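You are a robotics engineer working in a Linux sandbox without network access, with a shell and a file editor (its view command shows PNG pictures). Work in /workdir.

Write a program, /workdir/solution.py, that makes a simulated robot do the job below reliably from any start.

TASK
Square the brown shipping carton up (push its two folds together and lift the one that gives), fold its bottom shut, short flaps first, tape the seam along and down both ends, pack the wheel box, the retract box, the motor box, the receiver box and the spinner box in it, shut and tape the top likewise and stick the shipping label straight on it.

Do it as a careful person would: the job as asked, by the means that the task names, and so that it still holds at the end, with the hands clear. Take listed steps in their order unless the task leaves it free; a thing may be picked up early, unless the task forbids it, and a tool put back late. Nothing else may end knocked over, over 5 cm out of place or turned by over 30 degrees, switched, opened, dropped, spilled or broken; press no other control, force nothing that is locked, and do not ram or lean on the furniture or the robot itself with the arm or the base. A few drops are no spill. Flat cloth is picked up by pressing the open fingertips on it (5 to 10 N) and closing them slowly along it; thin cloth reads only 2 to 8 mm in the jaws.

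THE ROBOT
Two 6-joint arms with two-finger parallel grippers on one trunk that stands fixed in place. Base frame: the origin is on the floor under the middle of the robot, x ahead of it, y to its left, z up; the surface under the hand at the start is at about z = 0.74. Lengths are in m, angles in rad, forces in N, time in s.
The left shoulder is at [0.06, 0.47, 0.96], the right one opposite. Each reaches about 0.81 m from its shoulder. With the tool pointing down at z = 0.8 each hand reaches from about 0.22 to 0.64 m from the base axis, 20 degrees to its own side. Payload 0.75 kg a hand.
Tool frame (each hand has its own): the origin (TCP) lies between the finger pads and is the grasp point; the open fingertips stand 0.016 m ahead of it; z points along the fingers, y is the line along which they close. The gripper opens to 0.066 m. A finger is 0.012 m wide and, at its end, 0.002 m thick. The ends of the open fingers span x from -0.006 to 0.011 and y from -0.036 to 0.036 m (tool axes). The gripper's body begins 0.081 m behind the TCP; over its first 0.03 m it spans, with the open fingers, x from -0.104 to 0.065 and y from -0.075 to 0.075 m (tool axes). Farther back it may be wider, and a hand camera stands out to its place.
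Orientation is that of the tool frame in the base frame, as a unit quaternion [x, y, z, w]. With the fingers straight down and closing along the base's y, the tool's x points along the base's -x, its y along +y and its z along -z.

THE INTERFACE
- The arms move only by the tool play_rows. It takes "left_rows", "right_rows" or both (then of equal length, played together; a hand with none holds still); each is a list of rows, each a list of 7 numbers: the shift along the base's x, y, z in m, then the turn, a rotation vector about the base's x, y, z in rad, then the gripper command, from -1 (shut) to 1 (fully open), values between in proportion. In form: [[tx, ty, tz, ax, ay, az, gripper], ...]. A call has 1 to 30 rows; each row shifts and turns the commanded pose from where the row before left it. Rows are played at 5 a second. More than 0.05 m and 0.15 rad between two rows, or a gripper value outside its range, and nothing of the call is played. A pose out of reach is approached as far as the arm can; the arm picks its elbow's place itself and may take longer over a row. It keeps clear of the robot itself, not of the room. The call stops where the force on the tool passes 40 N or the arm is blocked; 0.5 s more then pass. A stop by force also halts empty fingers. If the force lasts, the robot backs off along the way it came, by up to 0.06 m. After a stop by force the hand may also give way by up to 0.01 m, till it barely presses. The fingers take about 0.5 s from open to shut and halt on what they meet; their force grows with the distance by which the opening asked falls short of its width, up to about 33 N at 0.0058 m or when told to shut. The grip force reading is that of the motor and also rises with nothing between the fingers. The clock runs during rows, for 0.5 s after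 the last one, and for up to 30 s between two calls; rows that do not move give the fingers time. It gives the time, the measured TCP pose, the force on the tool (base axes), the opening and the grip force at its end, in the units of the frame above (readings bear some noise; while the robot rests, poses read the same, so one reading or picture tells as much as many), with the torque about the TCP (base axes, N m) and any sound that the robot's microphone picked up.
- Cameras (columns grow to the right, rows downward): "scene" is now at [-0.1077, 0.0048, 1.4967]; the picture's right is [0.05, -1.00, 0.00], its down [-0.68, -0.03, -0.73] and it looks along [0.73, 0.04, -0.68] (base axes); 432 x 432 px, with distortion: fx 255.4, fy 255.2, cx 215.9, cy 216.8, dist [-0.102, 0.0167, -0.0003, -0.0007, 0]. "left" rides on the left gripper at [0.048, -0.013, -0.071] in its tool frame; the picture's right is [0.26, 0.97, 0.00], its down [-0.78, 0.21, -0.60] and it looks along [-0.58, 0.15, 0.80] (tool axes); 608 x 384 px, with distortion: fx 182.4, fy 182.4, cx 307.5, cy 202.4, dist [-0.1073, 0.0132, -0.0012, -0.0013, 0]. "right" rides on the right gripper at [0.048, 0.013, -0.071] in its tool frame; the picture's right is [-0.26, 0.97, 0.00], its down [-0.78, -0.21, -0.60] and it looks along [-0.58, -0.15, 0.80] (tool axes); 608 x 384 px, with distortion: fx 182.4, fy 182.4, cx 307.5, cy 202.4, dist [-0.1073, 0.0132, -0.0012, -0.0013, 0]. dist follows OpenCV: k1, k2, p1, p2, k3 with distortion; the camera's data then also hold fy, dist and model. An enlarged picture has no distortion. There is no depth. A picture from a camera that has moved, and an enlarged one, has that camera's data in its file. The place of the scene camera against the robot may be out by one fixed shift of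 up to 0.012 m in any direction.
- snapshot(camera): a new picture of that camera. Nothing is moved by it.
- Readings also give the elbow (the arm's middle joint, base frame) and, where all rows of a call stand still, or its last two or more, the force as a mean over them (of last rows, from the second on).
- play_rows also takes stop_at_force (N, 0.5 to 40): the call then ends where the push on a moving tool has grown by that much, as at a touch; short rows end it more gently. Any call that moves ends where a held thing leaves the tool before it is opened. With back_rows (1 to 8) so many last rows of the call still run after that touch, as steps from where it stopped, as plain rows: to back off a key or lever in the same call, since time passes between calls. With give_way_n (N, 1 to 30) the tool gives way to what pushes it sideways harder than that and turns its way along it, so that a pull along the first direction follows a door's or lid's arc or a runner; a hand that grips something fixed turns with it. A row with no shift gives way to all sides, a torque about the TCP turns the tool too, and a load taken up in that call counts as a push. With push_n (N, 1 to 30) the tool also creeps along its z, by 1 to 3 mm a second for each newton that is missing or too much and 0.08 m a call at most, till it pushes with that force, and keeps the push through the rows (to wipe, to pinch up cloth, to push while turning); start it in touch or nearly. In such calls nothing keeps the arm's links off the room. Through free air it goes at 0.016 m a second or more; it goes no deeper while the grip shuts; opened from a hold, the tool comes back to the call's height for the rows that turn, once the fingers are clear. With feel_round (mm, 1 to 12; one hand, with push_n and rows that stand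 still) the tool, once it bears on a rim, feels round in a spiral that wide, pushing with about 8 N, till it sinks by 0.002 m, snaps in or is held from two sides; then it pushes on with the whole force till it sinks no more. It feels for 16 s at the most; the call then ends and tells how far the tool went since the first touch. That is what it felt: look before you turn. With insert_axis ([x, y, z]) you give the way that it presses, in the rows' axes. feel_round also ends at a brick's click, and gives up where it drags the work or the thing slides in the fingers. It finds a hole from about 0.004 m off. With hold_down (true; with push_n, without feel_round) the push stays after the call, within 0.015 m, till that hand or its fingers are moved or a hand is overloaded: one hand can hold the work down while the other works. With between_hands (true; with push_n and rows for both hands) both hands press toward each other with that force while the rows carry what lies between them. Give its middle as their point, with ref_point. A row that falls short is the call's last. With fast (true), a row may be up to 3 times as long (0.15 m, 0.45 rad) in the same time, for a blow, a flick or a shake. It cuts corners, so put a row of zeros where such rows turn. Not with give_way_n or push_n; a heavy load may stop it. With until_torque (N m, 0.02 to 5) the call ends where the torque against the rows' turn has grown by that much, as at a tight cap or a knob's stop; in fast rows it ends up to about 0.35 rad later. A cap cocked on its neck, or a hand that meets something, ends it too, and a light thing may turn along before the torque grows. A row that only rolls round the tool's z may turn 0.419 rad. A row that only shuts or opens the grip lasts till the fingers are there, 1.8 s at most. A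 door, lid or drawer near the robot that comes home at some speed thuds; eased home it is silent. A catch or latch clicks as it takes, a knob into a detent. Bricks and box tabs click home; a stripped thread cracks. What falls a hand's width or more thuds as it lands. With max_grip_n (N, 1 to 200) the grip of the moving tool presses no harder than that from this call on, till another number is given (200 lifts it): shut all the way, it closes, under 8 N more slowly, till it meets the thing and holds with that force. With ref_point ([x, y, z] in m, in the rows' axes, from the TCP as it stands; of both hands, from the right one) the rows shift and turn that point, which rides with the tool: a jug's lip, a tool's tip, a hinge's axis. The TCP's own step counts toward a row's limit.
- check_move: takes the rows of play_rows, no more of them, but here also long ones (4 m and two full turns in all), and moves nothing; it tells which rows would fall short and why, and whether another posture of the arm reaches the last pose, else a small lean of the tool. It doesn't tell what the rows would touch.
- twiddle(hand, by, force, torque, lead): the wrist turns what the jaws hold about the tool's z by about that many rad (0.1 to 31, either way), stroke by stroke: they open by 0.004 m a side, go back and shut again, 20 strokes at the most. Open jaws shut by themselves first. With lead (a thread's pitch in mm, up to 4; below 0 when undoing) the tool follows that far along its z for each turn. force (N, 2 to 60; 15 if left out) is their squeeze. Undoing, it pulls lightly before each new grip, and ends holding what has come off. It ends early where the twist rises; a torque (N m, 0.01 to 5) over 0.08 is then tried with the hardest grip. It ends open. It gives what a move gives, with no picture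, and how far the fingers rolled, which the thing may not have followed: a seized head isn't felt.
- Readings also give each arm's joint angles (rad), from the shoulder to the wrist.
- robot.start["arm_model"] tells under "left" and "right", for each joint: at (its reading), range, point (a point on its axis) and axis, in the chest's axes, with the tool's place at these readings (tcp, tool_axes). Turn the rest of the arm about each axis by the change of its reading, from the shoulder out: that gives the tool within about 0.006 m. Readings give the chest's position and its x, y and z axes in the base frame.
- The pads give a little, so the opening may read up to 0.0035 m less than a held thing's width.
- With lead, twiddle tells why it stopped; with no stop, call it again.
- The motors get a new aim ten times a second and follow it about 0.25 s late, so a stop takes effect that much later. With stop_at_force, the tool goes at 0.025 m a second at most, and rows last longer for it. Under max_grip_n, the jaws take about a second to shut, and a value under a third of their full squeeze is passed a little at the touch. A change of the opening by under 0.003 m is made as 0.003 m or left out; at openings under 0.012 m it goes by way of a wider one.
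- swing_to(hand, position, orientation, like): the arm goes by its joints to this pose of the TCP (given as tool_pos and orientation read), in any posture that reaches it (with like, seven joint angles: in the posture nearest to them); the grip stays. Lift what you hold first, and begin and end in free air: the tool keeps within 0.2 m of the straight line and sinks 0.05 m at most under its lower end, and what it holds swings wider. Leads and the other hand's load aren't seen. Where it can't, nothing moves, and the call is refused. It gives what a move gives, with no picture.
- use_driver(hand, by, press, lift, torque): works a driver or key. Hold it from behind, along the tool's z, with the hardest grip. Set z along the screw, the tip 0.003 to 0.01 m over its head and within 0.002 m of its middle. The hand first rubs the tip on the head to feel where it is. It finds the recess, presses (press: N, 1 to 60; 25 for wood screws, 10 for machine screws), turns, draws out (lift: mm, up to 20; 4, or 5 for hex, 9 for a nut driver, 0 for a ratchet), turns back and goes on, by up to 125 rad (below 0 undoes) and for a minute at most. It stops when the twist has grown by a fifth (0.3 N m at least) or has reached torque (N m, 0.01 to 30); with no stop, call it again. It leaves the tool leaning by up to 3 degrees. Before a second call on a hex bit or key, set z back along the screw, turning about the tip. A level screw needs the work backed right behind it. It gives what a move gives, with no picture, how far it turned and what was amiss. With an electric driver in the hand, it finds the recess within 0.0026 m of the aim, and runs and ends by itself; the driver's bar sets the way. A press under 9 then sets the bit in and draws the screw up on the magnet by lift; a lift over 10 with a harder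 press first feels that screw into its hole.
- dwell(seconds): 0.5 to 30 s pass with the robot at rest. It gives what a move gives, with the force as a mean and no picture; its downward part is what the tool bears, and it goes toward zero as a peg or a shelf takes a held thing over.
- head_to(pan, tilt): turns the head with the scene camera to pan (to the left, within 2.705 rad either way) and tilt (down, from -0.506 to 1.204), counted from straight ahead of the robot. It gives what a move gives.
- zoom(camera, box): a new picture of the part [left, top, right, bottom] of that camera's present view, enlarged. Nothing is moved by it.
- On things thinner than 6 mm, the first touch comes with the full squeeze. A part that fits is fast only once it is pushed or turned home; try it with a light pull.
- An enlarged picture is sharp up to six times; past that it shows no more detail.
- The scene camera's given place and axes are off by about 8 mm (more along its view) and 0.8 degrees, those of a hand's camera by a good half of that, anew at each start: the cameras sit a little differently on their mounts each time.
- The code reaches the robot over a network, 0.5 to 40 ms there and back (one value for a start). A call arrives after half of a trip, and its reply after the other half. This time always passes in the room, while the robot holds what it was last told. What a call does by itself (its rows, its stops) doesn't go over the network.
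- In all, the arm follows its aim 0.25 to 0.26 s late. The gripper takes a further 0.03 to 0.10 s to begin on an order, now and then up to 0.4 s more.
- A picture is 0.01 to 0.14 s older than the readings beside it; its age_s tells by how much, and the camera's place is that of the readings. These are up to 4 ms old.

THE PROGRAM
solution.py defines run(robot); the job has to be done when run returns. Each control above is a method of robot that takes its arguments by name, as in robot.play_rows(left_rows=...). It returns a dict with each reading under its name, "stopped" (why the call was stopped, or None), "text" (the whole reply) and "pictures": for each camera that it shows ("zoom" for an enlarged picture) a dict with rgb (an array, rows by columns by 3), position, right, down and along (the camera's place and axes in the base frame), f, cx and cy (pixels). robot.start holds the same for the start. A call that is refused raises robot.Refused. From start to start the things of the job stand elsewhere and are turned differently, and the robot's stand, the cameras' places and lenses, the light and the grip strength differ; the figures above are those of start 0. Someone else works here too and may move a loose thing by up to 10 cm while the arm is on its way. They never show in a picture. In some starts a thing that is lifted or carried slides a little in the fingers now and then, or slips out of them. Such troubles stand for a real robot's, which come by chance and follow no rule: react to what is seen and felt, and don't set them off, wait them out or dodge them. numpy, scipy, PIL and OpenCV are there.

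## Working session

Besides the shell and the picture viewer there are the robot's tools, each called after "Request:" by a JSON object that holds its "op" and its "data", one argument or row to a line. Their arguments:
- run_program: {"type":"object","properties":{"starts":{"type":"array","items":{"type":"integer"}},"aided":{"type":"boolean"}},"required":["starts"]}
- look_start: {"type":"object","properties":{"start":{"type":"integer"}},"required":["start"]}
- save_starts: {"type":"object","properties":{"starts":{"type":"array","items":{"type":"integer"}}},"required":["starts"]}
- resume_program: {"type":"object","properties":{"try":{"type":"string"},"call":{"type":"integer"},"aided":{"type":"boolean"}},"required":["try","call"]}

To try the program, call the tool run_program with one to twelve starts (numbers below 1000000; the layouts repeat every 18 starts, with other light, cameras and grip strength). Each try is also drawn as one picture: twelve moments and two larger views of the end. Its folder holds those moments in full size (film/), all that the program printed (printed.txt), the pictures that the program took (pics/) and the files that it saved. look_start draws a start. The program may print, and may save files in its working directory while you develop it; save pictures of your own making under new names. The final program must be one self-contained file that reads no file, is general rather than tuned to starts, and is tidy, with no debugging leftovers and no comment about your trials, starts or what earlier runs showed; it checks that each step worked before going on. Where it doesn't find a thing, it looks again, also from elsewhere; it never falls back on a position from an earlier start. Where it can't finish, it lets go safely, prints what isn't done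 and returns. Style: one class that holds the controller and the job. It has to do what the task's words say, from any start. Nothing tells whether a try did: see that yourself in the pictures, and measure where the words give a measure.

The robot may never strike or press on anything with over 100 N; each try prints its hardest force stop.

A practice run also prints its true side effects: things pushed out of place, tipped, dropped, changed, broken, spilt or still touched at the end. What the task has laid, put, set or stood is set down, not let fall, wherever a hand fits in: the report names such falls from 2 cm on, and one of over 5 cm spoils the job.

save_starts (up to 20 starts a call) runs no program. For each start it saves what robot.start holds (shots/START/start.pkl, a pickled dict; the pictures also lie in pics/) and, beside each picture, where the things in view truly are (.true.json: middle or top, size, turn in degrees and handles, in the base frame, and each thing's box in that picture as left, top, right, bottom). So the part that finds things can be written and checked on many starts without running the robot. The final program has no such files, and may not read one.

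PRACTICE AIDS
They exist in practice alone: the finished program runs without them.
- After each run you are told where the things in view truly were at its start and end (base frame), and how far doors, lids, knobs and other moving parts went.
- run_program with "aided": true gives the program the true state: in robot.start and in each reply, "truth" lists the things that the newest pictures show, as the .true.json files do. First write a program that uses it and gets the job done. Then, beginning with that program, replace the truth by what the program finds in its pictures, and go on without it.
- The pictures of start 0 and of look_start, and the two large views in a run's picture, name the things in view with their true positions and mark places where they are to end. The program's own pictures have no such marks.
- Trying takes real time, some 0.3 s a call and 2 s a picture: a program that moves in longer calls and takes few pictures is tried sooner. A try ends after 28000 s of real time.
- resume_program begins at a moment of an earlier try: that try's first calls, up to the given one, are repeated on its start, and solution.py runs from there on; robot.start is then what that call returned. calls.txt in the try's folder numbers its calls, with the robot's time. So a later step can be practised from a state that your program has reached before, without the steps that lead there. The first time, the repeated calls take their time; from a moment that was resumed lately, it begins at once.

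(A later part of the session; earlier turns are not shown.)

Request:
{"op": "run_program", "data": {
  "starts": [96,97,98,99,100,101,102,103,104,105,106,107],
  "aided": true
}}

```text
start 96: the program ran to its end; ended at 865 s after 742 calls; force stops 0; side effects: none; picture: runs/133_start96/film.png
truly, at the start (base frame, m): wheel box middle [0.589, -0.242, 0.755], turned -129.0 degrees; brown shipping carton inside top [0.369, 0.106, 0.828], turned -84.0 degrees; retract box middle [0.623, -0.387, 0.756], turned 65.0 degrees; motor box middle [0.459, -0.238, 0.76], turned -91.0 degrees; receiver box middle [0.512, -0.357, 0.752], turned 18.0 degrees; spinner box middle [0.34, -0.327, 0.761], turned 68.0 degrees; shipping label middle [0.43, 0.476, 0.815], turned -94.0 degrees; brown shipping carton left bottom flap middle [0.32, 0.137, 0.749], turned to 0.0 degrees (shut 90.0, open 0.0); brown shipping carton front bottom flap middle [0.32, 0.101, 0.742], turned to 0.0 degrees (shut 90.0, open 0.0); brown shipping carton left wall middle [0.41, 0.146, 0.749], turned to 2.0 degrees (shut 90.0, open 0.0); brown shipping carton back bottom flap middle [0.338, -0.068, 0.752], turned to 0.0 degrees (shut 90.0, open 0.0); brown shipping carton back wall middle [0.431, -0.058, 0.752], turned to 178.0 degrees (shut 90.0, open 0.0); brown shipping carton left top flap middle [0.499, 0.155, 0.749], turned to 0.0 degrees (shut 90.0, open 0.0); brown shipping carton front top flap middle [0.507, 0.121, 0.742], turned to 0.0 degrees (shut 90.0, open 0.0); brown shipping carton back top flap middle [0.524, -0.048, 0.752], turned to 0.0 degrees (shut 90.0, open 0.0); red tape gun middle [0.433, 0.332, 0.769], turned 0.0 degrees
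truly, at the end (base frame, m): brown shipping carton middle [0.42, -0.016, 0.792], turned -141.0 degrees; shipping label middle [0.338, 0.083, 0.846], turned -51.0 degrees; red tape gun middle [0.432, 0.333, 0.769], turned 1.0 degrees; label feeder middle [0.456, 0.475, 0.777], turned -94.0 degrees; brown shipping carton back top flap middle [0.342, 0.089, 0.844], turned to 89.1 degrees (shut 90.0, open 0.0); brown shipping carton left top flap middle [0.428, 0.103, 0.839], turned to 89.7 degrees (shut 90.0, open 0.0); brown shipping carton back wall middle [0.315, 0.122, 0.792], turned to 88.1 degrees (shut 90.0, open 0.0); brown shipping carton left wall middle [0.462, 0.13, 0.792], turned to 91.9 degrees (shut 90.0, open 0.0); brown shipping carton front top flap middle [0.393, 0.017, 0.844], turned to 89.1 degrees (shut 90.0, open 0.0); brown shipping carton left bottom flap middle [0.428, 0.103, 0.745], turned to 89.7 degrees (shut 90.0, open 0.0); brown shipping carton right top flap middle [0.307, 0.002, 0.838], turned to 91.7 degrees (shut 90.0, open 0.0)
truly, parts that move: brown shipping carton left bottom flap turns from 90 (shut) to 0 (open) degrees: 0 at the start, -0.1 to 171 on the way, 89.7 at the end; brown shipping carton front bottom flap turns from 90 (shut) to 0 (open) degrees: 0 at the start, -3.5 to 90.3 on the way, 90 at the end; brown shipping carton left wall turns from 90 (shut) to 0 (open) degrees: 2 at the start, 2 to 96.3 on the way, 91.9 at the end; brown shipping carton back bottom flap turns from 90 (shut) to 0 (open) degrees: 0 at the start, -23.4 to 90.3 on the way, 90 at the end; brown shipping carton back wall turns from 90 (shut) to 0 (open) degrees: 178 at the start, 83.7 to 178 on the way, 88.1 at the end; brown shipping carton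 left top flap turns from 90 (shut) to 0 (open) degrees: 0 at the start, -0.2 to 93.9 on the way, 89.7 at the end; brown shipping carton front top flap turns from 90 (shut) to 0 (open) degrees: 0 at the start, -41.8 to 90.3 on the way, 89.1 at the end; brown shipping carton back top flap turns from 90 (shut) to 0 (open) degrees: 0 at the start, -35.4 to 90.3 on the way, 89.1 at the end

start 97: the program ran to its end; ended at 807 s after 656 calls; force stops 2, the hardest at 40 N; side effects: none; picture: runs/133_start97/film.png
truly, at the start (base frame, m): wheel box middle [0.61, -0.225, 0.755], turned 37.0 degrees; brown shipping carton inside top [0.412, 0.118, 0.828], turned -99.0 degrees; retract box middle [0.491, -0.27, 0.756], turned -21.0 degrees; motor box middle [0.35, -0.372, 0.76], turned -75.0 degrees; receiver box middle [0.386, -0.247, 0.752], turned -58.0 degrees; spinner box middle [0.459, -0.361, 0.761], turned -88.0 degrees; shipping label middle [0.536, 0.47, 0.815], turned -88.0 degrees; brown shipping carton left bottom flap middle [0.372, 0.159, 0.749], turned to 0.0 degrees (shut 90.0, open 0.0); brown shipping carton front bottom flap middle [0.363, 0.125, 0.742], turned to 0.0 degrees (shut 90.0, open 0.0); brown shipping carton right bottom flap middle [0.336, -0.078, 0.745], turned to -0.0 degrees (shut 90.0, open 0.0); brown shipping carton back wall middle [0.43, -0.057, 0.752], turned to 178.0 degrees (shut 90.0, open 0.0); brown shipping carton back bottom flap middle [0.337, -0.043, 0.752], turned to 0.0 degrees (shut 90.0, open 0.0); brown shipping carton left wall middle [0.461, 0.146, 0.749], turned to 2.0 degrees (shut 90.0, open 0.0); brown shipping carton back top flap middle [0.523, -0.071, 0.752], turned to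 0.0 degrees (shut 90.0, open 0.0); red tape gun middle [0.425, 0.32, 0.769], turned 0.0 degrees; brown shipping carton left top flap middle [0.55, 0.132, 0.749], turned to 0.0 degrees (shut 90.0, open 0.0)
truly, at the end (base frame, m): brown shipping carton middle [0.386, -0.013, 0.792], turned -153.0 degrees; wheel box middle [0.412, 0.096, 0.762], turned 31.0 degrees; retract box middle [0.414, 0.099, 0.793], turned 31.0 degrees; motor box middle [0.328, 0.063, 0.766], turned -150.0 degrees; receiver box middle [0.414, 0.095, 0.821], turned -150.0 degrees; spinner box middle [0.351, 0.072, 0.806], turned -59.0 degrees; shipping label middle [0.536, 0.47, 0.815], turned -88.0 degrees; brown shipping carton back top flap middle [0.297, 0.145, 0.885], turned to -10.7 degrees (shut 90.0, open 0.0); red tape gun middle [0.425, 0.321, 0.769], turned 1.0 degrees; brown shipping carton back wall middle [0.3, 0.138, 0.792], turned to 92.3 degrees (shut 90.0, open 0.0); brown shipping carton left top flap middle [0.414, 0.097, 0.842], turned to 86.3 degrees (shut 90.0, open 0.0); label feeder middle [0.562, 0.471, 0.777], turned -88.0 degrees; brown shipping carton left wall middle [0.451, 0.119, 0.792], turned to 87.7 degrees (shut 90.0, open 0.0); brown shipping carton front top flap middle [0.386, -0.012, 0.886], turned to 1.2 degrees (shut 90.0, open 0.0); brown shipping carton right top flap middle [0.271, 0.027, 0.851], turned to 74.2 degrees (shut 90.0, open 0.0); brown shipping carton back bottom flap middle [0.32, 0.1, 0.742], turned to 90.2 degrees (shut 90.0, open 0.0)
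truly, parts that move: brown shipping carton left bottom flap turns from 90 (shut) to 0 (open) degrees: 0 at the start, -0.8 to 172 on the way, 89.9 at the end; brown shipping carton front bottom flap turns from 90 (shut) to 0 (open) degrees: 0 at the start, -3.5 to 90.3 on the way, 90 at the end; brown shipping carton right bottom flap turns from 90 (shut) to 0 (open) degrees: -0 at the start, -0.5 to 169.5 on the way, 89.9 at the end; brown shipping carton back wall turns from 90 (shut) to 0 (open) degrees: 178 at the start, 81.5 to 178 on the way, 92.3 at the end; brown shipping carton back bottom flap turns from 90 (shut) to 0 (open) degrees: 0 at the start, -23.6 to 90.3 on the way, 90.2 at the end; brown shipping carton left wall turns from 90 (shut) to 0 (open) degrees: 2 at the start, 2 to 98.5 on the way, 87.7 at the end; brown shipping carton back top flap turns from 90 (shut) to 0 (open) degrees: 0 at the start, -37.8 to 2.7 on the way, -10.7 at the end; brown shipping carton left top flap turns from 90 (shut) to 0 (open) degrees: 0 at the start, -0.1 to 94.2 on the way, 86.3 at the end

start 98: the program ran to its end; ended at 925 s after 810 calls; force stops 0; side effects: none; picture: runs/133_start98/film.png
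truly, at the start (base frame, m): wheel box middle [0.393, -0.329, 0.755], turned 15.0 degrees; brown shipping carton inside top [0.389, 0.078, 0.828], turned -99.0 degrees; retract box middle [0.613, -0.299, 0.756], turned 174.0 degrees; motor box middle [0.297, -0.268, 0.76], turned -97.0 degrees; receiver box middle [0.302, -0.389, 0.752], turned 87.0 degrees; spinner box middle [0.411, -0.425, 0.761], turned 113.0 degrees; shipping label middle [0.503, 0.481, 0.815], turned -91.0 degrees; brown shipping carton back bottom flap middle [0.315, -0.082, 0.752], turned to 0.0 degrees (shut 90.0, open 0.0); brown shipping carton front bottom flap middle [0.341, 0.086, 0.742], turned to 0.0 degrees (shut 90.0, open 0.0); brown shipping carton left bottom flap middle [0.35, 0.12, 0.749], turned to 0.0 degrees (shut 90.0, open 0.0); brown shipping carton back wall middle [0.408, -0.096, 0.752], turned to 178.0 degrees (shut 90.0, open 0.0); brown shipping carton left wall middle [0.439, 0.106, 0.749], turned to 2.0 degrees (shut 90.0, open 0.0); brown shipping carton back top flap middle [0.501, -0.11, 0.752], turned to 0.0 degrees (shut 90.0, open 0.0); brown shipping carton left top flap middle [0.528, 0.093, 0.749], turned to 0.0 degrees (shut 90.0, open 0.0); brown shipping carton front top flap middle [0.526, 0.058, 0.742], turned to 0.0 degrees (shut 90.0, open 0.0); red tape gun middle [0.424, 0.325, 0.769], turned 0.0 degrees
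truly, at the end (base frame, m): brown shipping carton middle [0.423, -0.014, 0.792], turned -140.0 degrees; shipping label middle [0.335, 0.084, 0.845], turned -50.0 degrees; red tape gun middle [0.425, 0.324, 0.769], turned 2.0 degrees; brown shipping carton back top flap middle [0.343, 0.089, 0.843], turned to 89.5 degrees (shut 90.0, open 0.0); brown shipping carton left top flap middle [0.428, 0.106, 0.839], turned to 89.7 degrees (shut 90.0, open 0.0); label feeder middle [0.529, 0.481, 0.777], turned -91.0 degrees; brown shipping carton back wall middle [0.315, 0.122, 0.792], turned to 88.1 degrees (shut 90.0, open 0.0); brown shipping carton left wall middle [0.462, 0.133, 0.792], turned to 91.9 degrees (shut 90.0, open 0.0); brown shipping carton front top flap middle [0.395, 0.019, 0.843], turned to 90.0 degrees (shut 90.0, open 0.0); brown shipping carton left bottom flap middle [0.428, 0.106, 0.745], turned to 89.7 degrees (shut 90.0, open 0.0); brown shipping carton right top flap middle [0.31, 0.001, 0.838], turned to 91.9 degrees (shut 90.0, open 0.0)
truly, parts that move: brown shipping carton back bottom flap turns from 90 (shut) to 0 (open) degrees: 0 at the start, -19.8 to 90.3 on the way, 90 at the end; brown shipping carton front bottom flap turns from 90 (shut) to 0 (open) degrees: 0 at the start, -3.6 to 90.3 on the way, 90 at the end; brown shipping carton left bottom flap turns from 90 (shut) to 0 (open) degrees: 0 at the start, 0 to 168 on the way, 89.7 at the end; brown shipping carton back wall turns from 90 (shut) to 0 (open) degrees: 178 at the start, 82.1 to 178 on the way, 88.1 at the end; brown shipping carton left wall turns from 90 (shut) to 0 (open) degrees: 2 at the start, 2 to 97.9 on the way, 91.9 at the end; brown shipping carton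 back top flap turns from 90 (shut) to 0 (open) degrees: 0 at the start, -36 to 90.3 on the way, 89.5 at the end; brown shipping carton left top flap turns from 90 (shut) to 0 (open) degrees: 0 at the start, -1.3 to 93.6 on the way, 89.7 at the end; brown shipping carton front top flap turns from 90 (shut) to 0 (open) degrees: 0 at the start, -39.8 to 90.4 on the way, 90 at the end

start 99: the program ran to its end; ended at 969 s after 862 calls; force stops 0; side effects: none; picture: runs/133_start99/film.png
truly, at the start (base frame, m): wheel box middle [0.627, -0.282, 0.755], turned -55.0 degrees; brown shipping carton inside top [0.411, 0.108, 0.828], turned -86.0 degrees; retract box middle [0.666, -0.116, 0.756], turned -48.0 degrees; motor box middle [0.301, -0.37, 0.76], turned -104.0 degrees; receiver box middle [0.489, -0.289, 0.752], turned 13.0 degrees; spinner box middle [0.393, -0.283, 0.761], turned -124.0 degrees; shipping label middle [0.439, 0.478, 0.815], turned -97.0 degrees; brown shipping carton left bottom flap middle [0.363, 0.14, 0.749], turned to 0.0 degrees (shut 90.0, open 0.0); brown shipping carton left wall middle [0.453, 0.147, 0.749], turned to 2.0 degrees (shut 90.0, open 0.0); brown shipping carton front bottom flap middle [0.362, 0.105, 0.742], turned to 0.0 degrees (shut 90.0, open 0.0); brown shipping carton left top flap middle [0.543, 0.153, 0.749], turned to 0.0 degrees (shut 90.0, open 0.0); brown shipping carton front top flap middle [0.549, 0.119, 0.742], turned to 0.0 degrees (shut 90.0, open 0.0); brown shipping carton back bottom flap middle [0.374, -0.065, 0.752], turned to 0.0 degrees (shut 90.0, open 0.0); red tape gun middle [0.478, 0.315, 0.769], turned 0.0 degrees; brown shipping carton back wall middle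 [0.468, -0.058, 0.752], turned to 178.0 degrees (shut 90.0, open 0.0); brown shipping carton right bottom flap middle [0.381, -0.099, 0.745], turned to -0.0 degrees (shut 90.0, open 0.0)
truly, at the end (base frame, m): brown shipping carton middle [0.41, -0.016, 0.792], turned -140.0 degrees; retract box middle [0.416, 0.099, 0.793], turned 39.0 degrees; shipping label middle [0.325, 0.083, 0.845], turned -50.0 degrees; label feeder middle [0.465, 0.475, 0.777], turned -97.0 degrees; red tape gun middle [0.479, 0.321, 0.769], turned 4.0 degrees; brown shipping carton back top flap middle [0.331, 0.088, 0.843], turned to 89.9 degrees (shut 90.0, open 0.0); brown shipping carton left top flap middle [0.416, 0.104, 0.839], turned to 89.9 degrees (shut 90.0, open 0.0); brown shipping carton back wall middle [0.303, 0.121, 0.792], turned to 88.2 degrees (shut 90.0, open 0.0); brown shipping carton left wall middle [0.45, 0.13, 0.792], turned to 91.8 degrees (shut 90.0, open 0.0); brown shipping carton front top flap middle [0.382, 0.017, 0.843], turned to 90.2 degrees (shut 90.0, open 0.0); brown shipping carton left bottom flap middle [0.416, 0.104, 0.745], turned to 89.7 degrees (shut 90.0, open 0.0); brown shipping carton right top flap middle [0.297, 0.001, 0.838], turned to 91.9 degrees (shut 90.0, open 0.0)
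truly, parts that move: brown shipping carton left bottom flap turns from 90 (shut) to 0 (open) degrees: 0 at the start, 0 to 172 on the way, 89.7 at the end; brown shipping carton left wall turns from 90 (shut) to 0 (open) degrees: 2 at the start, 2 to 95.9 on the way, 91.8 at the end; brown shipping carton front bottom flap turns from 90 (shut) to 0 (open) degrees: 0 at the start, -3.4 to 90.4 on the way, 90 at the end; brown shipping carton left top flap turns from 90 (shut) to 0 (open) degrees: 0 at the start, -1.3 to 93.9 on the way, 89.9 at the end; brown shipping carton front top flap turns from 90 (shut) to 0 (open) degrees: 0 at the start, -45.3 to 90.4 on the way, 90.2 at the end; brown shipping carton back bottom flap turns from 90 (shut) to 0 (open) degrees: 0 at the start, -14.5 to 90.3 on the way, 90 at the end; brown shipping carton back wall turns from 90 (shut) to 0 (open) degrees: 178 at the start, 84.2 to 178 on the way, 88.2 at the end; brown shipping carton right bottom flap turns from 90 (shut) to 0 (open) degrees: -0 at the start, -0.3 to 164.9 on the way, 89.7 at the end

start 100: the program ran to its end; ended at 895 s after 767 calls; force stops 0; side effects: none; picture: runs/133_start100/film.png
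truly, at the start (base frame, m): wheel box middle [0.459, -0.241, 0.755], turned -152.0 degrees; brown shipping carton inside top [0.345, 0.084, 0.828], turned -70.0 degrees; retract box middle [0.593, -0.28, 0.756], turned 11.0 degrees; motor box middle [0.327, -0.24, 0.76], turned 173.0 degrees; receiver box middle [0.338, -0.396, 0.752], turned -19.0 degrees; spinner box middle [0.662, -0.094, 0.761], turned -34.0 degrees; shipping label middle [0.492, 0.468, 0.815], turned -87.0 degrees; brown shipping carton back bottom flap middle [0.358, -0.092, 0.752], turned to 0.0 degrees (shut 90.0, open 0.0); brown shipping carton back wall middle [0.446, -0.059, 0.752], turned to 178.0 degrees (shut 90.0, open 0.0); brown shipping carton left bottom flap middle [0.29, 0.101, 0.749], turned to 0.0 degrees (shut 90.0, open 0.0); brown shipping carton back top flap middle [0.534, -0.026, 0.752], turned to 0.0 degrees (shut 90.0, open 0.0); brown shipping carton front bottom flap middle [0.299, 0.067, 0.742], turned to 0.0 degrees (shut 90.0, open 0.0); brown shipping carton left wall middle [0.374, 0.133, 0.749], turned to 2.0 degrees (shut 90.0, open 0.0); brown shipping carton left top flap middle [0.459, 0.164, 0.749], turned to 0.0 degrees (shut 90.0, open 0.0); brown shipping carton front top flap middle [0.474, 0.133, 0.742], turned to 0.0 degrees (shut 90.0, open 0.0); red tape gun middle [0.43, 0.32, 0.769], turned -1.0 degrees
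truly, at the end (base frame, m): brown shipping carton middle [0.425, -0.01, 0.792], turned -140.0 degrees; shipping label middle [0.339, 0.088, 0.845], turned -50.0 degrees; red tape gun middle [0.438, 0.322, 0.769], turned 1.0 degrees; label feeder middle [0.518, 0.469, 0.777], turned -87.0 degrees; brown shipping carton back top flap middle [0.346, 0.094, 0.843], turned to 89.9 degrees (shut 90.0, open 0.0); brown shipping carton left top flap middle [0.431, 0.11, 0.839], turned to 89.8 degrees (shut 90.0, open 0.0); brown shipping carton back wall middle [0.318, 0.127, 0.792], turned to 88.1 degrees (shut 90.0, open 0.0); brown shipping carton left wall middle [0.465, 0.137, 0.792], turned to 91.9 degrees (shut 90.0, open 0.0); brown shipping carton front top flap middle [0.398, 0.023, 0.843], turned to 90.1 degrees (shut 90.0, open 0.0); brown shipping carton left bottom flap middle [0.431, 0.11, 0.745], turned to 89.7 degrees (shut 90.0, open 0.0); brown shipping carton right top flap middle [0.312, 0.007, 0.838], turned to 91.9 degrees (shut 90.0, open 0.0)
truly, parts that move: brown shipping carton back bottom flap turns from 90 (shut) to 0 (open) degrees: 0 at the start, -20.2 to 90.4 on the way, 90 at the end; brown shipping carton back wall turns from 90 (shut) to 0 (open) degrees: 178 at the start, 82.1 to 178 on the way, 88.1 at the end; brown shipping carton left bottom flap turns from 90 (shut) to 0 (open) degrees: 0 at the start, -0.4 to 170.2 on the way, 89.7 at the end; brown shipping carton back top flap turns from 90 (shut) to 0 (open) degrees: 0 at the start, -40.1 to 90.3 on the way, 89.9 at the end; brown shipping carton front bottom flap turns from 90 (shut) to 0 (open) degrees: 0 at the start, -3.4 to 90.4 on the way, 90 at the end; brown shipping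 carton left wall turns from 90 (shut) to 0 (open) degrees: 2 at the start, 2 to 97.9 on the way, 91.9 at the end; brown shipping carton left top flap turns from 90 (shut) to 0 (open) degrees: 0 at the start, -1.2 to 93.6 on the way, 89.8 at the end; brown shipping carton front top flap turns from 90 (shut) to 0 (open) degrees: 0 at the start, -39 to 90.3 on the way, 90.1 at the end

start 101: the program ran to its end; ended at 914 s after 776 calls; force stops 0; side effects: none; picture: runs/133_start101/film.png
truly, at the start (base frame, m): wheel box middle [0.591, -0.394, 0.755], turned -79.0 degrees; brown shipping carton inside top [0.339, 0.076, 0.828], turned -71.0 degrees; retract box middle [0.521, -0.284, 0.756], turned 130.0 degrees; motor box middle [0.343, -0.268, 0.76], turned -19.0 degrees; receiver box middle [0.699, -0.137, 0.752], turned -152.0 degrees; spinner box middle [0.681, -0.251, 0.761], turned 161.0 degrees; shipping label middle [0.564, 0.481, 0.815], turned -92.0 degrees; brown shipping carton left wall middle [0.369, 0.124, 0.749], turned to 2.0 degrees (shut 90.0, open 0.0); brown shipping carton left bottom flap middle [0.285, 0.094, 0.749], turned to 0.0 degrees (shut 90.0, open 0.0); brown shipping carton front bottom flap middle [0.293, 0.06, 0.742], turned to 0.0 degrees (shut 90.0, open 0.0); brown shipping carton left top flap middle [0.454, 0.154, 0.749], turned to 0.0 degrees (shut 90.0, open 0.0); brown shipping carton front top flap middle [0.47, 0.122, 0.742], turned to 0.0 degrees (shut 90.0, open 0.0); brown shipping carton back wall middle [0.438, -0.069, 0.752], turned to 178.0 degrees (shut 90.0, open 0.0); brown shipping carton back bottom flap middle [0.349, -0.101, 0.752], turned to 0.0 degrees (shut 90.0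, open 0.0); brown shipping carton back top flap middle [0.526, -0.038, 0.752], turned to 0.0 degrees (shut 90.0, open 0.0); brown shipping carton right wall middle [0.449, -0.103, 0.745], turned to 2.0 degrees (shut 90.0, open 0.0)
truly, at the end (base frame, m): brown shipping carton middle [0.411, -0.017, 0.792], turned -141.0 degrees; shipping label middle [0.329, 0.085, 0.846], turned -50.0 degrees; brown shipping carton back top flap middle [0.333, 0.087, 0.844], turned to 88.5 degrees (shut 90.0, open 0.0); brown shipping carton left top flap middle [0.418, 0.103, 0.839], turned to 89.7 degrees (shut 90.0, open 0.0); brown shipping carton back wall middle [0.306, 0.121, 0.792], turned to 88.0 degrees (shut 90.0, open 0.0); red tape gun middle [0.523, 0.321, 0.769], turned 8.0 degrees; brown shipping carton left wall middle [0.453, 0.129, 0.792], turned to 92.0 degrees (shut 90.0, open 0.0); label feeder middle [0.59, 0.48, 0.777], turned -92.0 degrees; brown shipping carton front top flap middle [0.384, 0.016, 0.844], turned to 88.4 degrees (shut 90.0, open 0.0); brown shipping carton left bottom flap middle [0.418, 0.103, 0.745], turned to 89.7 degrees (shut 90.0, open 0.0); brown shipping carton right top flap middle [0.298, 0.001, 0.838], turned to 91.9 degrees (shut 90.0, open 0.0)
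truly, parts that move: brown shipping carton left wall turns from 90 (shut) to 0 (open) degrees: 2 at the start, 2 to 98 on the way, 92 at the end; brown shipping carton left bottom flap turns from 90 (shut) to 0 (open) degrees: 0 at the start, -0.3 to 171 on the way, 89.7 at the end; brown shipping carton front bottom flap turns from 90 (shut) to 0 (open) degrees: 0 at the start, -3.4 to 90.3 on the way, 90 at the end; brown shipping carton left top flap turns from 90 (shut) to 0 (open) degrees: 0 at the start, -1.3 to 93.7 on the way, 89.7 at the end; brown shipping carton front top flap turns from 90 (shut) to 0 (open) degrees: 0 at the start, -44.2 to 90.3 on the way, 88.4 at the end; brown shipping carton back wall turns from 90 (shut) to 0 (open) degrees: 178 at the start, 82 to 178 on the way, 88 at the end; brown shipping carton back bottom flap turns from 90 (shut) to 0 (open) degrees: 0 at the start, -16.4 to 90.3 on the way, 90 at the end; brown shipping carton back top flap turns from 90 (shut) to 0 (open) degrees: 0 at the start, -38.2 to 90.3 on the way, 88.5 at the end

start 102: the program ran to its end; ended at 958 s after 796 calls; force stops 0; side effects: none; picture: runs/133_start102/film.png
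truly, at the start (base frame, m): wheel box middle [0.387, -0.462, 0.755], turned -27.0 degrees; brown shipping carton inside top [0.29, 0.105, 0.828], turned -90.0 degrees; retract box middle [0.231, -0.355, 0.756], turned 2.0 degrees; motor box middle [0.498, -0.326, 0.76], turned -81.0 degrees; receiver box middle [0.389, -0.304, 0.752], turned -64.0 degrees; spinner box middle [0.539, -0.421, 0.761], turned -114.0 degrees; shipping label middle [0.42, 0.465, 0.815], turned -90.0 degrees; brown shipping carton left wall middle [0.335, 0.14, 0.749], turned to 2.0 degrees (shut 90.0, open 0.0); brown shipping carton left top flap middle [0.425, 0.14, 0.749], turned to 0.0 degrees (shut 90.0, open 0.0); brown shipping carton left bottom flap middle [0.245, 0.14, 0.749], turned to 0.0 degrees (shut 90.0, open 0.0); brown shipping carton front top flap middle [0.429, 0.105, 0.742], turned to 0.0 degrees (shut 90.0, open 0.0); brown shipping carton front bottom flap middle [0.241, 0.105, 0.742], turned to 0.0 degrees (shut 90.0, open 0.0); brown shipping carton back wall middle [0.335, -0.065, 0.752], turned to 178.0 degrees (shut 90.0, open 0.0); brown shipping carton back top flap middle [0.429, -0.065, 0.752], turned to 0.0 degrees (shut 90.0, open 0.0); brown shipping carton back bottom flap middle [0.241, -0.065, 0.752], turned to 0.0 degrees (shut 90.0, open 0.0); brown shipping carton right bottom flap middle [0.245, -0.1, 0.745], turned to -0.0 degrees (shut 90.0, open 0.0)
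truly, at the end (base frame, m): brown shipping carton middle [0.423, -0.004, 0.792], turned -139.0 degrees; shipping label middle [0.342, 0.096, 0.845], turned -49.0 degrees; red tape gun middle [0.347, 0.333, 0.769], turned 3.0 degrees; label feeder middle [0.446, 0.465, 0.777], turned -90.0 degrees; brown shipping carton back top flap middle [0.342, 0.098, 0.843], turned to 90.0 degrees (shut 90.0, open 0.0); brown shipping carton left top flap middle [0.427, 0.115, 0.839], turned to 89.7 degrees (shut 90.0, open 0.0); brown shipping carton back wall middle [0.314, 0.13, 0.792], turned to 88.2 degrees (shut 90.0, open 0.0); brown shipping carton left wall middle [0.461, 0.143, 0.792], turned to 91.8 degrees (shut 90.0, open 0.0); brown shipping carton front top flap middle [0.395, 0.028, 0.843], turned to 90.0 degrees (shut 90.0, open 0.0); brown shipping carton left bottom flap middle [0.427, 0.115, 0.745], turned to 89.7 degrees (shut 90.0, open 0.0); black banana plug middle [0.521, -0.591, 0.746], turned 180.0 degrees; brown shipping carton right top flap middle [0.31, 0.01, 0.838], turned to 91.6 degrees (shut 90.0, open 0.0)
truly, parts that move: brown shipping carton left wall turns from 90 (shut) to 0 (open) degrees: 2 at the start, 2 to 103.8 on the way, 91.8 at the end; brown shipping carton left top flap turns from 90 (shut) to 0 (open) degrees: 0 at the start, -1.8 to 93.8 on the way, 89.7 at the end; brown shipping carton left bottom flap turns from 90 (shut) to 0 (open) degrees: 0 at the start, -0.2 to 170.2 on the way, 89.7 at the end; brown shipping carton front top flap turns from 90 (shut) to 0 (open) degrees: 0 at the start, -37.2 to 90.3 on the way, 90 at the end; brown shipping carton front bottom flap turns from 90 (shut) to 0 (open) degrees: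 0 at the start, -3.3 to 90.3 on the way, 90 at the end; brown shipping carton back wall turns from 90 (shut) to 0 (open) degrees: 178 at the start, 76.2 to 178 on the way, 88.2 at the end; brown shipping carton back top flap turns from 90 (shut) to 0 (open) degrees: 0 at the start, -38.6 to 90.3 on the way, 90 at the end; brown shipping carton back bottom flap turns from 90 (shut) to 0 (open) degrees: 0 at the start, -14.3 to 90.3 on the way, 90 at the end

start 103: the program ran to its end; ended at 928 s after 795 calls; force stops 0; side effects: none; picture: runs/133_start103/film.png
truly, at the start (base frame, m): wheel box middle [0.692, -0.271, 0.755], turned -71.0 degrees; brown shipping carton inside top [0.34, 0.057, 0.828], turned -81.0 degrees; retract box middle [0.377, -0.396, 0.756], turned 126.0 degrees; motor box middle [0.325, -0.28, 0.76], turned -90.0 degrees; receiver box middle [0.568, -0.316, 0.752], turned 123.0 degrees; spinner box middle [0.442, -0.284, 0.761], turned 74.0 degrees; shipping label middle [0.603, 0.473, 0.815], turned -88.0 degrees; brown shipping carton left wall middle [0.378, 0.098, 0.749], turned to 2.0 degrees (shut 90.0, open 0.0); brown shipping carton left bottom flap middle [0.289, 0.084, 0.749], turned to 0.0 degrees (shut 90.0, open 0.0); brown shipping carton front bottom flap middle [0.291, 0.049, 0.742], turned to 0.0 degrees (shut 90.0, open 0.0); brown shipping carton left top flap middle [0.467, 0.113, 0.749], turned to 0.0 degrees (shut 90.0, open 0.0); brown shipping carton front top flap middle [0.476, 0.079, 0.742], turned to 0.0 degrees (shut 90.0, open 0.0); brown shipping carton back wall middle [0.411, -0.104, 0.752], turned to 178.0 degrees (shut 90.0, open 0.0); brown shipping carton back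 bottom flap middle [0.318, -0.119, 0.752], turned to 0.0 degrees (shut 90.0, open 0.0); brown shipping carton back top flap middle [0.504, -0.089, 0.752], turned to 0.0 degrees (shut 90.0, open 0.0); brown shipping carton right wall middle [0.417, -0.139, 0.745], turned to 2.0 degrees (shut 90.0, open 0.0)
truly, at the end (base frame, m): brown shipping carton middle [0.407, -0.018, 0.792], turned -141.0 degrees; shipping label middle [0.324, 0.087, 0.845], turned -51.0 degrees; red tape gun middle [0.48, 0.326, 0.769], turned 3.0 degrees; brown shipping carton back top flap middle [0.33, 0.088, 0.843], turned to 89.8 degrees (shut 90.0, open 0.0); brown shipping carton left top flap middle [0.415, 0.102, 0.839], turned to 89.7 degrees (shut 90.0, open 0.0); brown shipping carton back wall middle [0.303, 0.121, 0.792], turned to 88.0 degrees (shut 90.0, open 0.0); brown shipping carton left wall middle [0.45, 0.128, 0.792], turned to 92.0 degrees (shut 90.0, open 0.0); brown shipping carton front top flap middle [0.38, 0.016, 0.843], turned to 90.0 degrees (shut 90.0, open 0.0); label feeder middle [0.629, 0.474, 0.777], turned -88.0 degrees; brown shipping carton left bottom flap middle [0.415, 0.102, 0.745], turned to 89.7 degrees (shut 90.0, open 0.0); brown shipping carton right top flap middle [0.294, 0.001, 0.838], turned to 91.7 degrees (shut 90.0, open 0.0)
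truly, parts that move: brown shipping carton left wall turns from 90 (shut) to 0 (open) degrees: 2 at the start, 2 to 97.1 on the way, 92 at the end; brown shipping carton left bottom flap turns from 90 (shut) to 0 (open) degrees: 0 at the start, 0 to 169.5 on the way, 89.7 at the end; brown shipping carton front bottom flap turns from 90 (shut) to 0 (open) degrees: 0 at the start, -3.5 to 90.3 on the way, 90 at the end; brown shipping carton left top flap turns from 90 (shut) to 0 (open) degrees: 0 at the start, -1.3 to 93.8 on the way, 89.7 at the end; brown shipping carton front top flap turns from 90 (shut) to 0 (open) degrees: 0 at the start, -38.8 to 90.4 on the way, 90 at the end; brown shipping carton back wall turns from 90 (shut) to 0 (open) degrees: 178 at the start, 82.9 to 178 on the way, 88 at the end; brown shipping carton back bottom flap turns from 90 (shut) to 0 (open) degrees: 0 at the start, -16.1 to 90.3 on the way, 90 at the end; brown shipping carton back top flap turns from 90 (shut) to 0 (open) degrees: 0 at the start, -37.6 to 90.3 on the way, 89.8 at the end

start 104: the program ran to its end; ended at 929 s after 824 calls; force stops 0; side effects: none; picture: runs/133_start104/film.png
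truly, at the start (base frame, m): wheel box middle [0.687, -0.331, 0.755], turned -75.0 degrees; brown shipping carton inside top [0.364, 0.153, 0.828], turned -100.0 degrees; retract box middle [0.446, -0.229, 0.756], turned 6.0 degrees; motor box middle [0.293, -0.252, 0.76], turned 60.0 degrees; receiver box middle [0.674, -0.125, 0.752], turned -156.0 degrees; spinner box middle [0.575, -0.251, 0.761], turned 3.0 degrees; shipping label middle [0.461, 0.518, 0.815], turned -89.0 degrees; red tape gun middle [0.449, 0.364, 0.769], turned 2.0 degrees; brown shipping carton left wall middle [0.414, 0.18, 0.749], turned to 2.0 degrees (shut 90.0, open 0.0); brown shipping carton left top flap middle [0.503, 0.163, 0.749], turned to 0.0 degrees (shut 90.0, open 0.0); brown shipping carton left bottom flap middle [0.326, 0.196, 0.749], turned to 0.0 degrees (shut 90.0, open 0.0); brown shipping carton front top flap middle [0.5, 0.128, 0.742], turned to 0.0 degrees (shut 90.0, open 0.0); brown shipping carton front bottom flap middle [0.316, 0.162, 0.742], turned to 0.0 degrees (shut 90.0, open 0.0); label feeder middle [0.487, 0.519, 0.777], turned -89.0 degrees; brown shipping carton back wall middle [0.377, -0.022, 0.752], turned to 178.0 degrees (shut 90.0, open 0.0); black banana plug middle [0.621, -0.541, 0.746], turned 180.0 degrees
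truly, at the end (base frame, m): brown shipping carton middle [0.412, -0.018, 0.792], turned -139.0 degrees; receiver box middle [0.416, 0.094, 0.821], turned -138.0 degrees; shipping label middle [0.325, 0.08, 0.846], turned -49.0 degrees; red tape gun middle [0.455, 0.359, 0.769], turned 0.0 degrees; label feeder middle [0.487, 0.519, 0.777], turned -89.0 degrees; brown shipping carton left top flap middle [0.415, 0.102, 0.839], turned to 89.7 degrees (shut 90.0, open 0.0); brown shipping carton back top flap middle [0.33, 0.084, 0.844], turned to 89.2 degrees (shut 90.0, open 0.0); brown shipping carton back wall middle [0.302, 0.116, 0.792], turned to 88.1 degrees (shut 90.0, open 0.0); brown shipping carton left wall middle [0.449, 0.129, 0.792], turned to 91.9 degrees (shut 90.0, open 0.0); brown shipping carton front top flap middle [0.383, 0.014, 0.844], turned to 89.2 degrees (shut 90.0, open 0.0); brown shipping carton left bottom flap middle [0.415, 0.102, 0.745], turned to 89.7 degrees (shut 90.0, open 0.0); brown shipping carton right top flap middle [0.298, -0.004, 0.838], turned to 91.8 degrees (shut 90.0, open 0.0)
truly, parts that move: brown shipping carton left wall turns from 90 (shut) to 0 (open) degrees: 2 at the start, 2 to 94.7 on the way, 91.9 at the end; brown shipping carton left top flap turns from 90 (shut) to 0 (open) degrees: 0 at the start, -0.7 to 93.8 on the way, 89.7 at the end; brown shipping carton left bottom flap turns from 90 (shut) to 0 (open) degrees: 0 at the start, -0.2 to 169.7 on the way, 89.7 at the end; brown shipping carton front top flap turns from 90 (shut) to 0 (open) degrees: 0 at the start, -43.4 to 90.4 on the way, 89.2 at the end; brown shipping carton front bottom flap turns from 90 (shut) to 0 (open) degrees: 0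 at the start, -3 to 90.3 on the way, 90 at the end; brown shipping carton back wall turns from 90 (shut) to 0 (open) degrees: 178 at the start, 85.3 to 178 on the way, 88.1 at the end; brown shipping carton back top flap turns from 90 (shut) to 0 (open) degrees: 0 at the start, -40.4 to 90.3 on the way, 89.2 at the end; brown shipping carton right top flap turns from 90 (shut) to 0 (open) degrees: -0 at the start, -0 to 172 on the way, 91.8 at the end

start 105: the program ran to its end; ended at 1074 s after 895 calls; force stops 0; side effects: none; picture: runs/133_start105/film.png
truly, at the start (base frame, m): wheel box middle [0.603, -0.449, 0.755], turned 115.0 degrees; brown shipping carton inside top [0.39, 0.105, 0.828], turned -90.0 degrees; retract box middle [0.655, -0.1, 0.756], turned -97.0 degrees; motor box middle [0.487, -0.468, 0.76], turned 5.0 degrees; receiver box middle [0.469, -0.363, 0.752], turned 10.0 degrees; spinner box middle [0.64, -0.219, 0.761], turned 136.0 degrees; shipping label middle [0.52, 0.465, 0.815], turned -90.0 degrees; brown shipping carton left bottom flap middle [0.345, 0.14, 0.749], turned to 0.0 degrees (shut 90.0, open 0.0); brown shipping carton front bottom flap middle [0.341, 0.105, 0.742], turned to 0.0 degrees (shut 90.0, open 0.0); brown shipping carton left wall middle [0.435, 0.14, 0.749], turned to 2.0 degrees (shut 90.0, open 0.0); brown shipping carton back bottom flap middle [0.341, -0.065, 0.752], turned to 0.0 degrees (shut 90.0, open 0.0); brown shipping carton back wall middle [0.435, -0.065, 0.752], turned to 178.0 degrees (shut 90.0, open 0.0); brown shipping carton left top flap middle [0.525, 0.14, 0.749], turned to 0.0 degrees (shut 90.0, open 0.0); brown shipping carton front top flap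 middle [0.529, 0.105, 0.742], turned to 0.0 degrees (shut 90.0, open 0.0); brown shipping carton back top flap middle [0.529, -0.065, 0.752], turned to 0.0 degrees (shut 90.0, open 0.0); red tape gun middle [0.454, 0.33, 0.769], turned 0.0 degrees
truly, at the end (base frame, m): brown shipping carton middle [0.41, -0.01, 0.792], turned -140.0 degrees; retract box middle [0.415, 0.104, 0.794], turned -140.0 degrees; shipping label middle [0.326, 0.091, 0.846], turned -49.0 degrees; red tape gun middle [0.466, 0.329, 0.769], turned 4.0 degrees; brown shipping carton back top flap middle [0.33, 0.093, 0.844], turned to 89.4 degrees (shut 90.0, open 0.0); brown shipping carton left top flap middle [0.415, 0.11, 0.84], turned to 89.7 degrees (shut 90.0, open 0.0); brown shipping carton back wall middle [0.302, 0.126, 0.793], turned to 88.1 degrees (shut 90.0, open 0.0); label feeder middle [0.546, 0.465, 0.777], turned -90.0 degrees; brown shipping carton left wall middle [0.449, 0.137, 0.793], turned to 91.9 degrees (shut 90.0, open 0.0); brown shipping carton front top flap middle [0.382, 0.023, 0.843], turned to 89.8 degrees (shut 90.0, open 0.0); brown shipping carton left bottom flap middle [0.415, 0.11, 0.746], turned to 89.7 degrees (shut 90.0, open 0.0); brown shipping carton right top flap middle [0.297, 0.006, 0.838], turned to 91.6 degrees (shut 90.0, open 0.0)
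truly, parts that move: brown shipping carton left bottom flap turns from 90 (shut) to 0 (open) degrees: 0 at the start, 0 to 169.6 on the way, 89.7 at the end; brown shipping carton front bottom flap turns from 90 (shut) to 0 (open) degrees: 0 at the start, -3.4 to 90.3 on the way, 89.6 at the end; brown shipping carton left wall turns from 90 (shut) to 0 (open) degrees: 2 at the start, 2 to 102.6 on the way, 91.9 at the end; brown shipping carton back bottom flap turns from 90 (shut) to 0 (open) degrees: 0 at the start, -14.9 to 90.3 on the way, 89.7 at the end; brown shipping carton back wall turns from 90 (shut) to 0 (open) degrees: 178 at the start, 77.4 to 178 on the way, 88.1 at the end; brown shipping carton left top flap turns from 90 (shut) to 0 (open) degrees: 0 at the start, -1.8 to 93.8 on the way, 89.7 at the end; brown shipping carton front top flap turns from 90 (shut) to 0 (open) degrees: 0 at the start, -35.2 to 90.4 on the way, 89.8 at the end; brown shipping carton back top flap turns from 90 (shut) to 0 (open) degrees: 0 at the start, -46.4 to 90.3 on the way, 89.4 at the end

start 106: the program ran to its end; ended at 1746 s after 1362 calls; force stops 0; side effects: none; picture: runs/133_start106/film.png
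truly, at the start (base frame, m): wheel box middle [0.563, -0.391, 0.755], turned -118.0 degrees; brown shipping carton inside top [0.361, 0.058, 0.828], turned -76.0 degrees; retract box middle [0.438, -0.317, 0.756], turned -31.0 degrees; motor box middle [0.324, -0.295, 0.76], turned -142.0 degrees; receiver box middle [0.249, -0.422, 0.752], turned 96.0 degrees; spinner box middle [0.329, -0.392, 0.761], turned 13.0 degrees; shipping label middle [0.419, 0.468, 0.815], turned -91.0 degrees; brown shipping carton left bottom flap middle [0.309, 0.081, 0.749], turned to 0.0 degrees (shut 90.0, open 0.0); brown shipping carton front bottom flap middle [0.314, 0.046, 0.742], turned to 0.0 degrees (shut 90.0, open 0.0); brown shipping carton left wall middle [0.396, 0.103, 0.749], turned to 2.0 degrees (shut 90.0, open 0.0); brown shipping carton left top flap middle [0.483, 0.126, 0.749], turned to 0.0 degrees (shut 90.0, open 0.0); brown shipping carton front top flap middle [0.496, 0.093, 0.742], turned to 0.0 degrees (shut 90.0, open 0.0); brown shipping carton back bottom flap middle [0.356, -0.119, 0.752], turned to 0.0 degrees (shut 90.0, open 0.0); brown shipping carton back wall middle [0.447, -0.095, 0.752], turned to 178.0 degrees (shut 90.0, open 0.0); brown shipping carton back top flap middle [0.538, -0.072, 0.752], turned to 0.0 degrees (shut 90.0, open 0.0); red tape gun middle [0.395, 0.316, 0.769], turned 5.0 degrees
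truly, at the end (base frame, m): brown shipping carton middle [0.435, -0.002, 0.792], turned -130.0 degrees; shipping label middle [0.419, 0.468, 0.815], turned -91.0 degrees; label feeder middle [0.445, 0.468, 0.777], turned -91.0 degrees; red tape gun middle [0.433, 0.334, 0.769], turned 9.0 degrees; brown shipping carton left top flap middle [0.42, 0.116, 0.839], turned to 89.5 degrees (shut 90.0, open 0.0); brown shipping carton back top flap middle [0.338, 0.086, 0.848], turned to 83.8 degrees (shut 90.0, open 0.0); brown shipping carton left wall middle [0.449, 0.149, 0.792], turned to 91.5 degrees (shut 90.0, open 0.0); brown shipping carton back wall middle [0.305, 0.114, 0.792], turned to 88.5 degrees (shut 90.0, open 0.0); brown shipping carton left bottom flap middle [0.42, 0.116, 0.745], turned to 89.7 degrees (shut 90.0, open 0.0); brown shipping carton front top flap middle [0.402, 0.026, 0.846], turned to 85.8 degrees (shut 90.0, open 0.0); brown shipping carton right top flap middle [0.32, -0.005, 0.839], turned to 89.6 degrees (shut 90.0, open 0.0)
truly, parts that move: brown shipping carton left bottom flap turns from 90 (shut) to 0 (open) degrees: 0 at the start, -0.9 to 172 on the way, 89.7 at the end; brown shipping carton front bottom flap turns from 90 (shut) to 0 (open) degrees: 0 at the start, -3.4 to 90.3 on the way, 90 at the end; brown shipping carton left wall turns from 90 (shut) to 0 (open) degrees: 2 at the start, 2 to 102.4 on the way, 91.5 at the end; brown shipping carton left top flap turns from 90 (shut) to 0 (open) degrees: 0 at the start, -1.3 to 93.9 on the way, 89.5 at the end; brown shipping carton front top flap turns from 90 (shut) to 0 (open) degrees: 0 at the start, -37.8 to 90.3 on the way, 85.8 at the end; brown shipping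 carton back bottom flap turns from 90 (shut) to 0 (open) degrees: 0 at the start, -10.6 to 90.3 on the way, 90 at the end; brown shipping carton back wall turns from 90 (shut) to 0 (open) degrees: 178 at the start, 77.6 to 178 on the way, 88.5 at the end; brown shipping carton back top flap turns from 90 (shut) to 0 (open) degrees: 0 at the start, -39.5 to 90.3 on the way, 83.8 at the end

start 107: the program ran to its end; ended at 1010 s after 913 calls; force stops 0; side effects: ship label is still touched; picture: runs/133_start107/film.png
truly, at the start (base frame, m): wheel box middle [0.505, -0.445, 0.755], turned -90.0 degrees; brown shipping carton inside top [0.415, 0.075, 0.828], turned -86.0 degrees; retract box middle [0.636, -0.419, 0.756], turned -150.0 degrees; motor box middle [0.294, -0.353, 0.76], turned -139.0 degrees; receiver box middle [0.66, -0.156, 0.752], turned -22.0 degrees; spinner box middle [0.678, -0.291, 0.761], turned 34.0 degrees; shipping label middle [0.52, 0.465, 0.815], turned -90.0 degrees; brown shipping carton left bottom flap middle [0.368, 0.108, 0.749], turned to 0.0 degrees (shut 90.0, open 0.0); brown shipping carton front bottom flap middle [0.366, 0.072, 0.742], turned to 0.0 degrees (shut 90.0, open 0.0); brown shipping carton left wall middle [0.457, 0.113, 0.749], turned to 2.0 degrees (shut 90.0, open 0.0); brown shipping carton back bottom flap middle [0.377, -0.097, 0.752], turned to 0.0 degrees (shut 90.0, open 0.0); brown shipping carton right bottom flap middle [0.383, -0.132, 0.745], turned to -0.0 degrees (shut 90.0, open 0.0); brown shipping carton left top flap middle [0.547, 0.119, 0.749], turned to 0.0 degrees (shut 90.0, open 0.0); brown shipping carton back wall middle [0.471, -0.091, 0.752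], turned to 178.0 degrees (shut 90.0, open 0.0); red tape gun middle [0.453, 0.331, 0.769], turned 0.0 degrees; brown shipping carton front top flap middle [0.553, 0.084, 0.742], turned to 0.0 degrees (shut 90.0, open 0.0)
truly, at the end (base frame, m): brown shipping carton middle [0.409, -0.014, 0.792], turned -139.0 degrees; receiver box middle [0.412, 0.099, 0.821], turned 41.0 degrees; shipping label middle [0.296, 0.381, 0.993], turned -102.0 degrees; label feeder middle [0.368, 0.477, 0.777], turned -91.0 degrees; red tape gun middle [0.455, 0.331, 0.769], turned 2.0 degrees; brown shipping carton left top flap middle [0.413, 0.106, 0.839], turned to 89.7 degrees (shut 90.0, open 0.0); brown shipping carton back top flap middle [0.328, 0.088, 0.843], turned to 89.7 degrees (shut 90.0, open 0.0); brown shipping carton back wall middle [0.3, 0.121, 0.792], turned to 88.1 degrees (shut 90.0, open 0.0); brown shipping carton left wall middle [0.446, 0.133, 0.792], turned to 91.9 degrees (shut 90.0, open 0.0); brown shipping carton left bottom flap middle [0.413, 0.106, 0.745], turned to 89.7 degrees (shut 90.0, open 0.0); brown shipping carton front top flap middle [0.381, 0.018, 0.843], turned to 89.7 degrees (shut 90.0, open 0.0); brown shipping carton right top flap middle [0.296, 0.001, 0.838], turned to 91.9 degrees (shut 90.0, open 0.0); brown shipping carton right wall middle [0.262, -0.027, 0.792], turned to 91.9 degrees (shut 90.0, open 0.0)
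truly, parts that move: brown shipping carton left bottom flap turns from 90 (shut) to 0 (open) degrees: 0 at the start, -0.2 to 172 on the way, 89.7 at the end; brown shipping carton front bottom flap turns from 90 (shut) to 0 (open) degrees: 0 at the start, -3.4 to 90.3 on the way, 90 at the end; brown shipping carton left wall turns from 90 (shut) to 0 (open) degrees: 2 at the start, 2 to 104 on the way, 91.9 at the end; brown shipping carton back bottom flap turns from 90 (shut) to 0 (open) degrees: 0 at the start, -14.7 to 90.3 on the way, 90 at the end; brown shipping carton right bottom flap turns from 90 (shut) to 0 (open) degrees: -0 at the start, -0 to 169.4 on the way, 89.7 at the end; brown shipping carton left top flap turns from 90 (shut) to 0 (open) degrees: 0 at the start, -1.8 to 93.8 on the way, 89.7 at the end; brown shipping carton back wall turns from 90 (shut) to 0 (open) degrees: 178 at the start, 76 to 178 on the way, 88.1 at the end; brown shipping carton front top flap turns from 90 (shut) to 0 (open) degrees: 0 at the start, -40.9 to 90.4 on the way, 89.7 at the end
```

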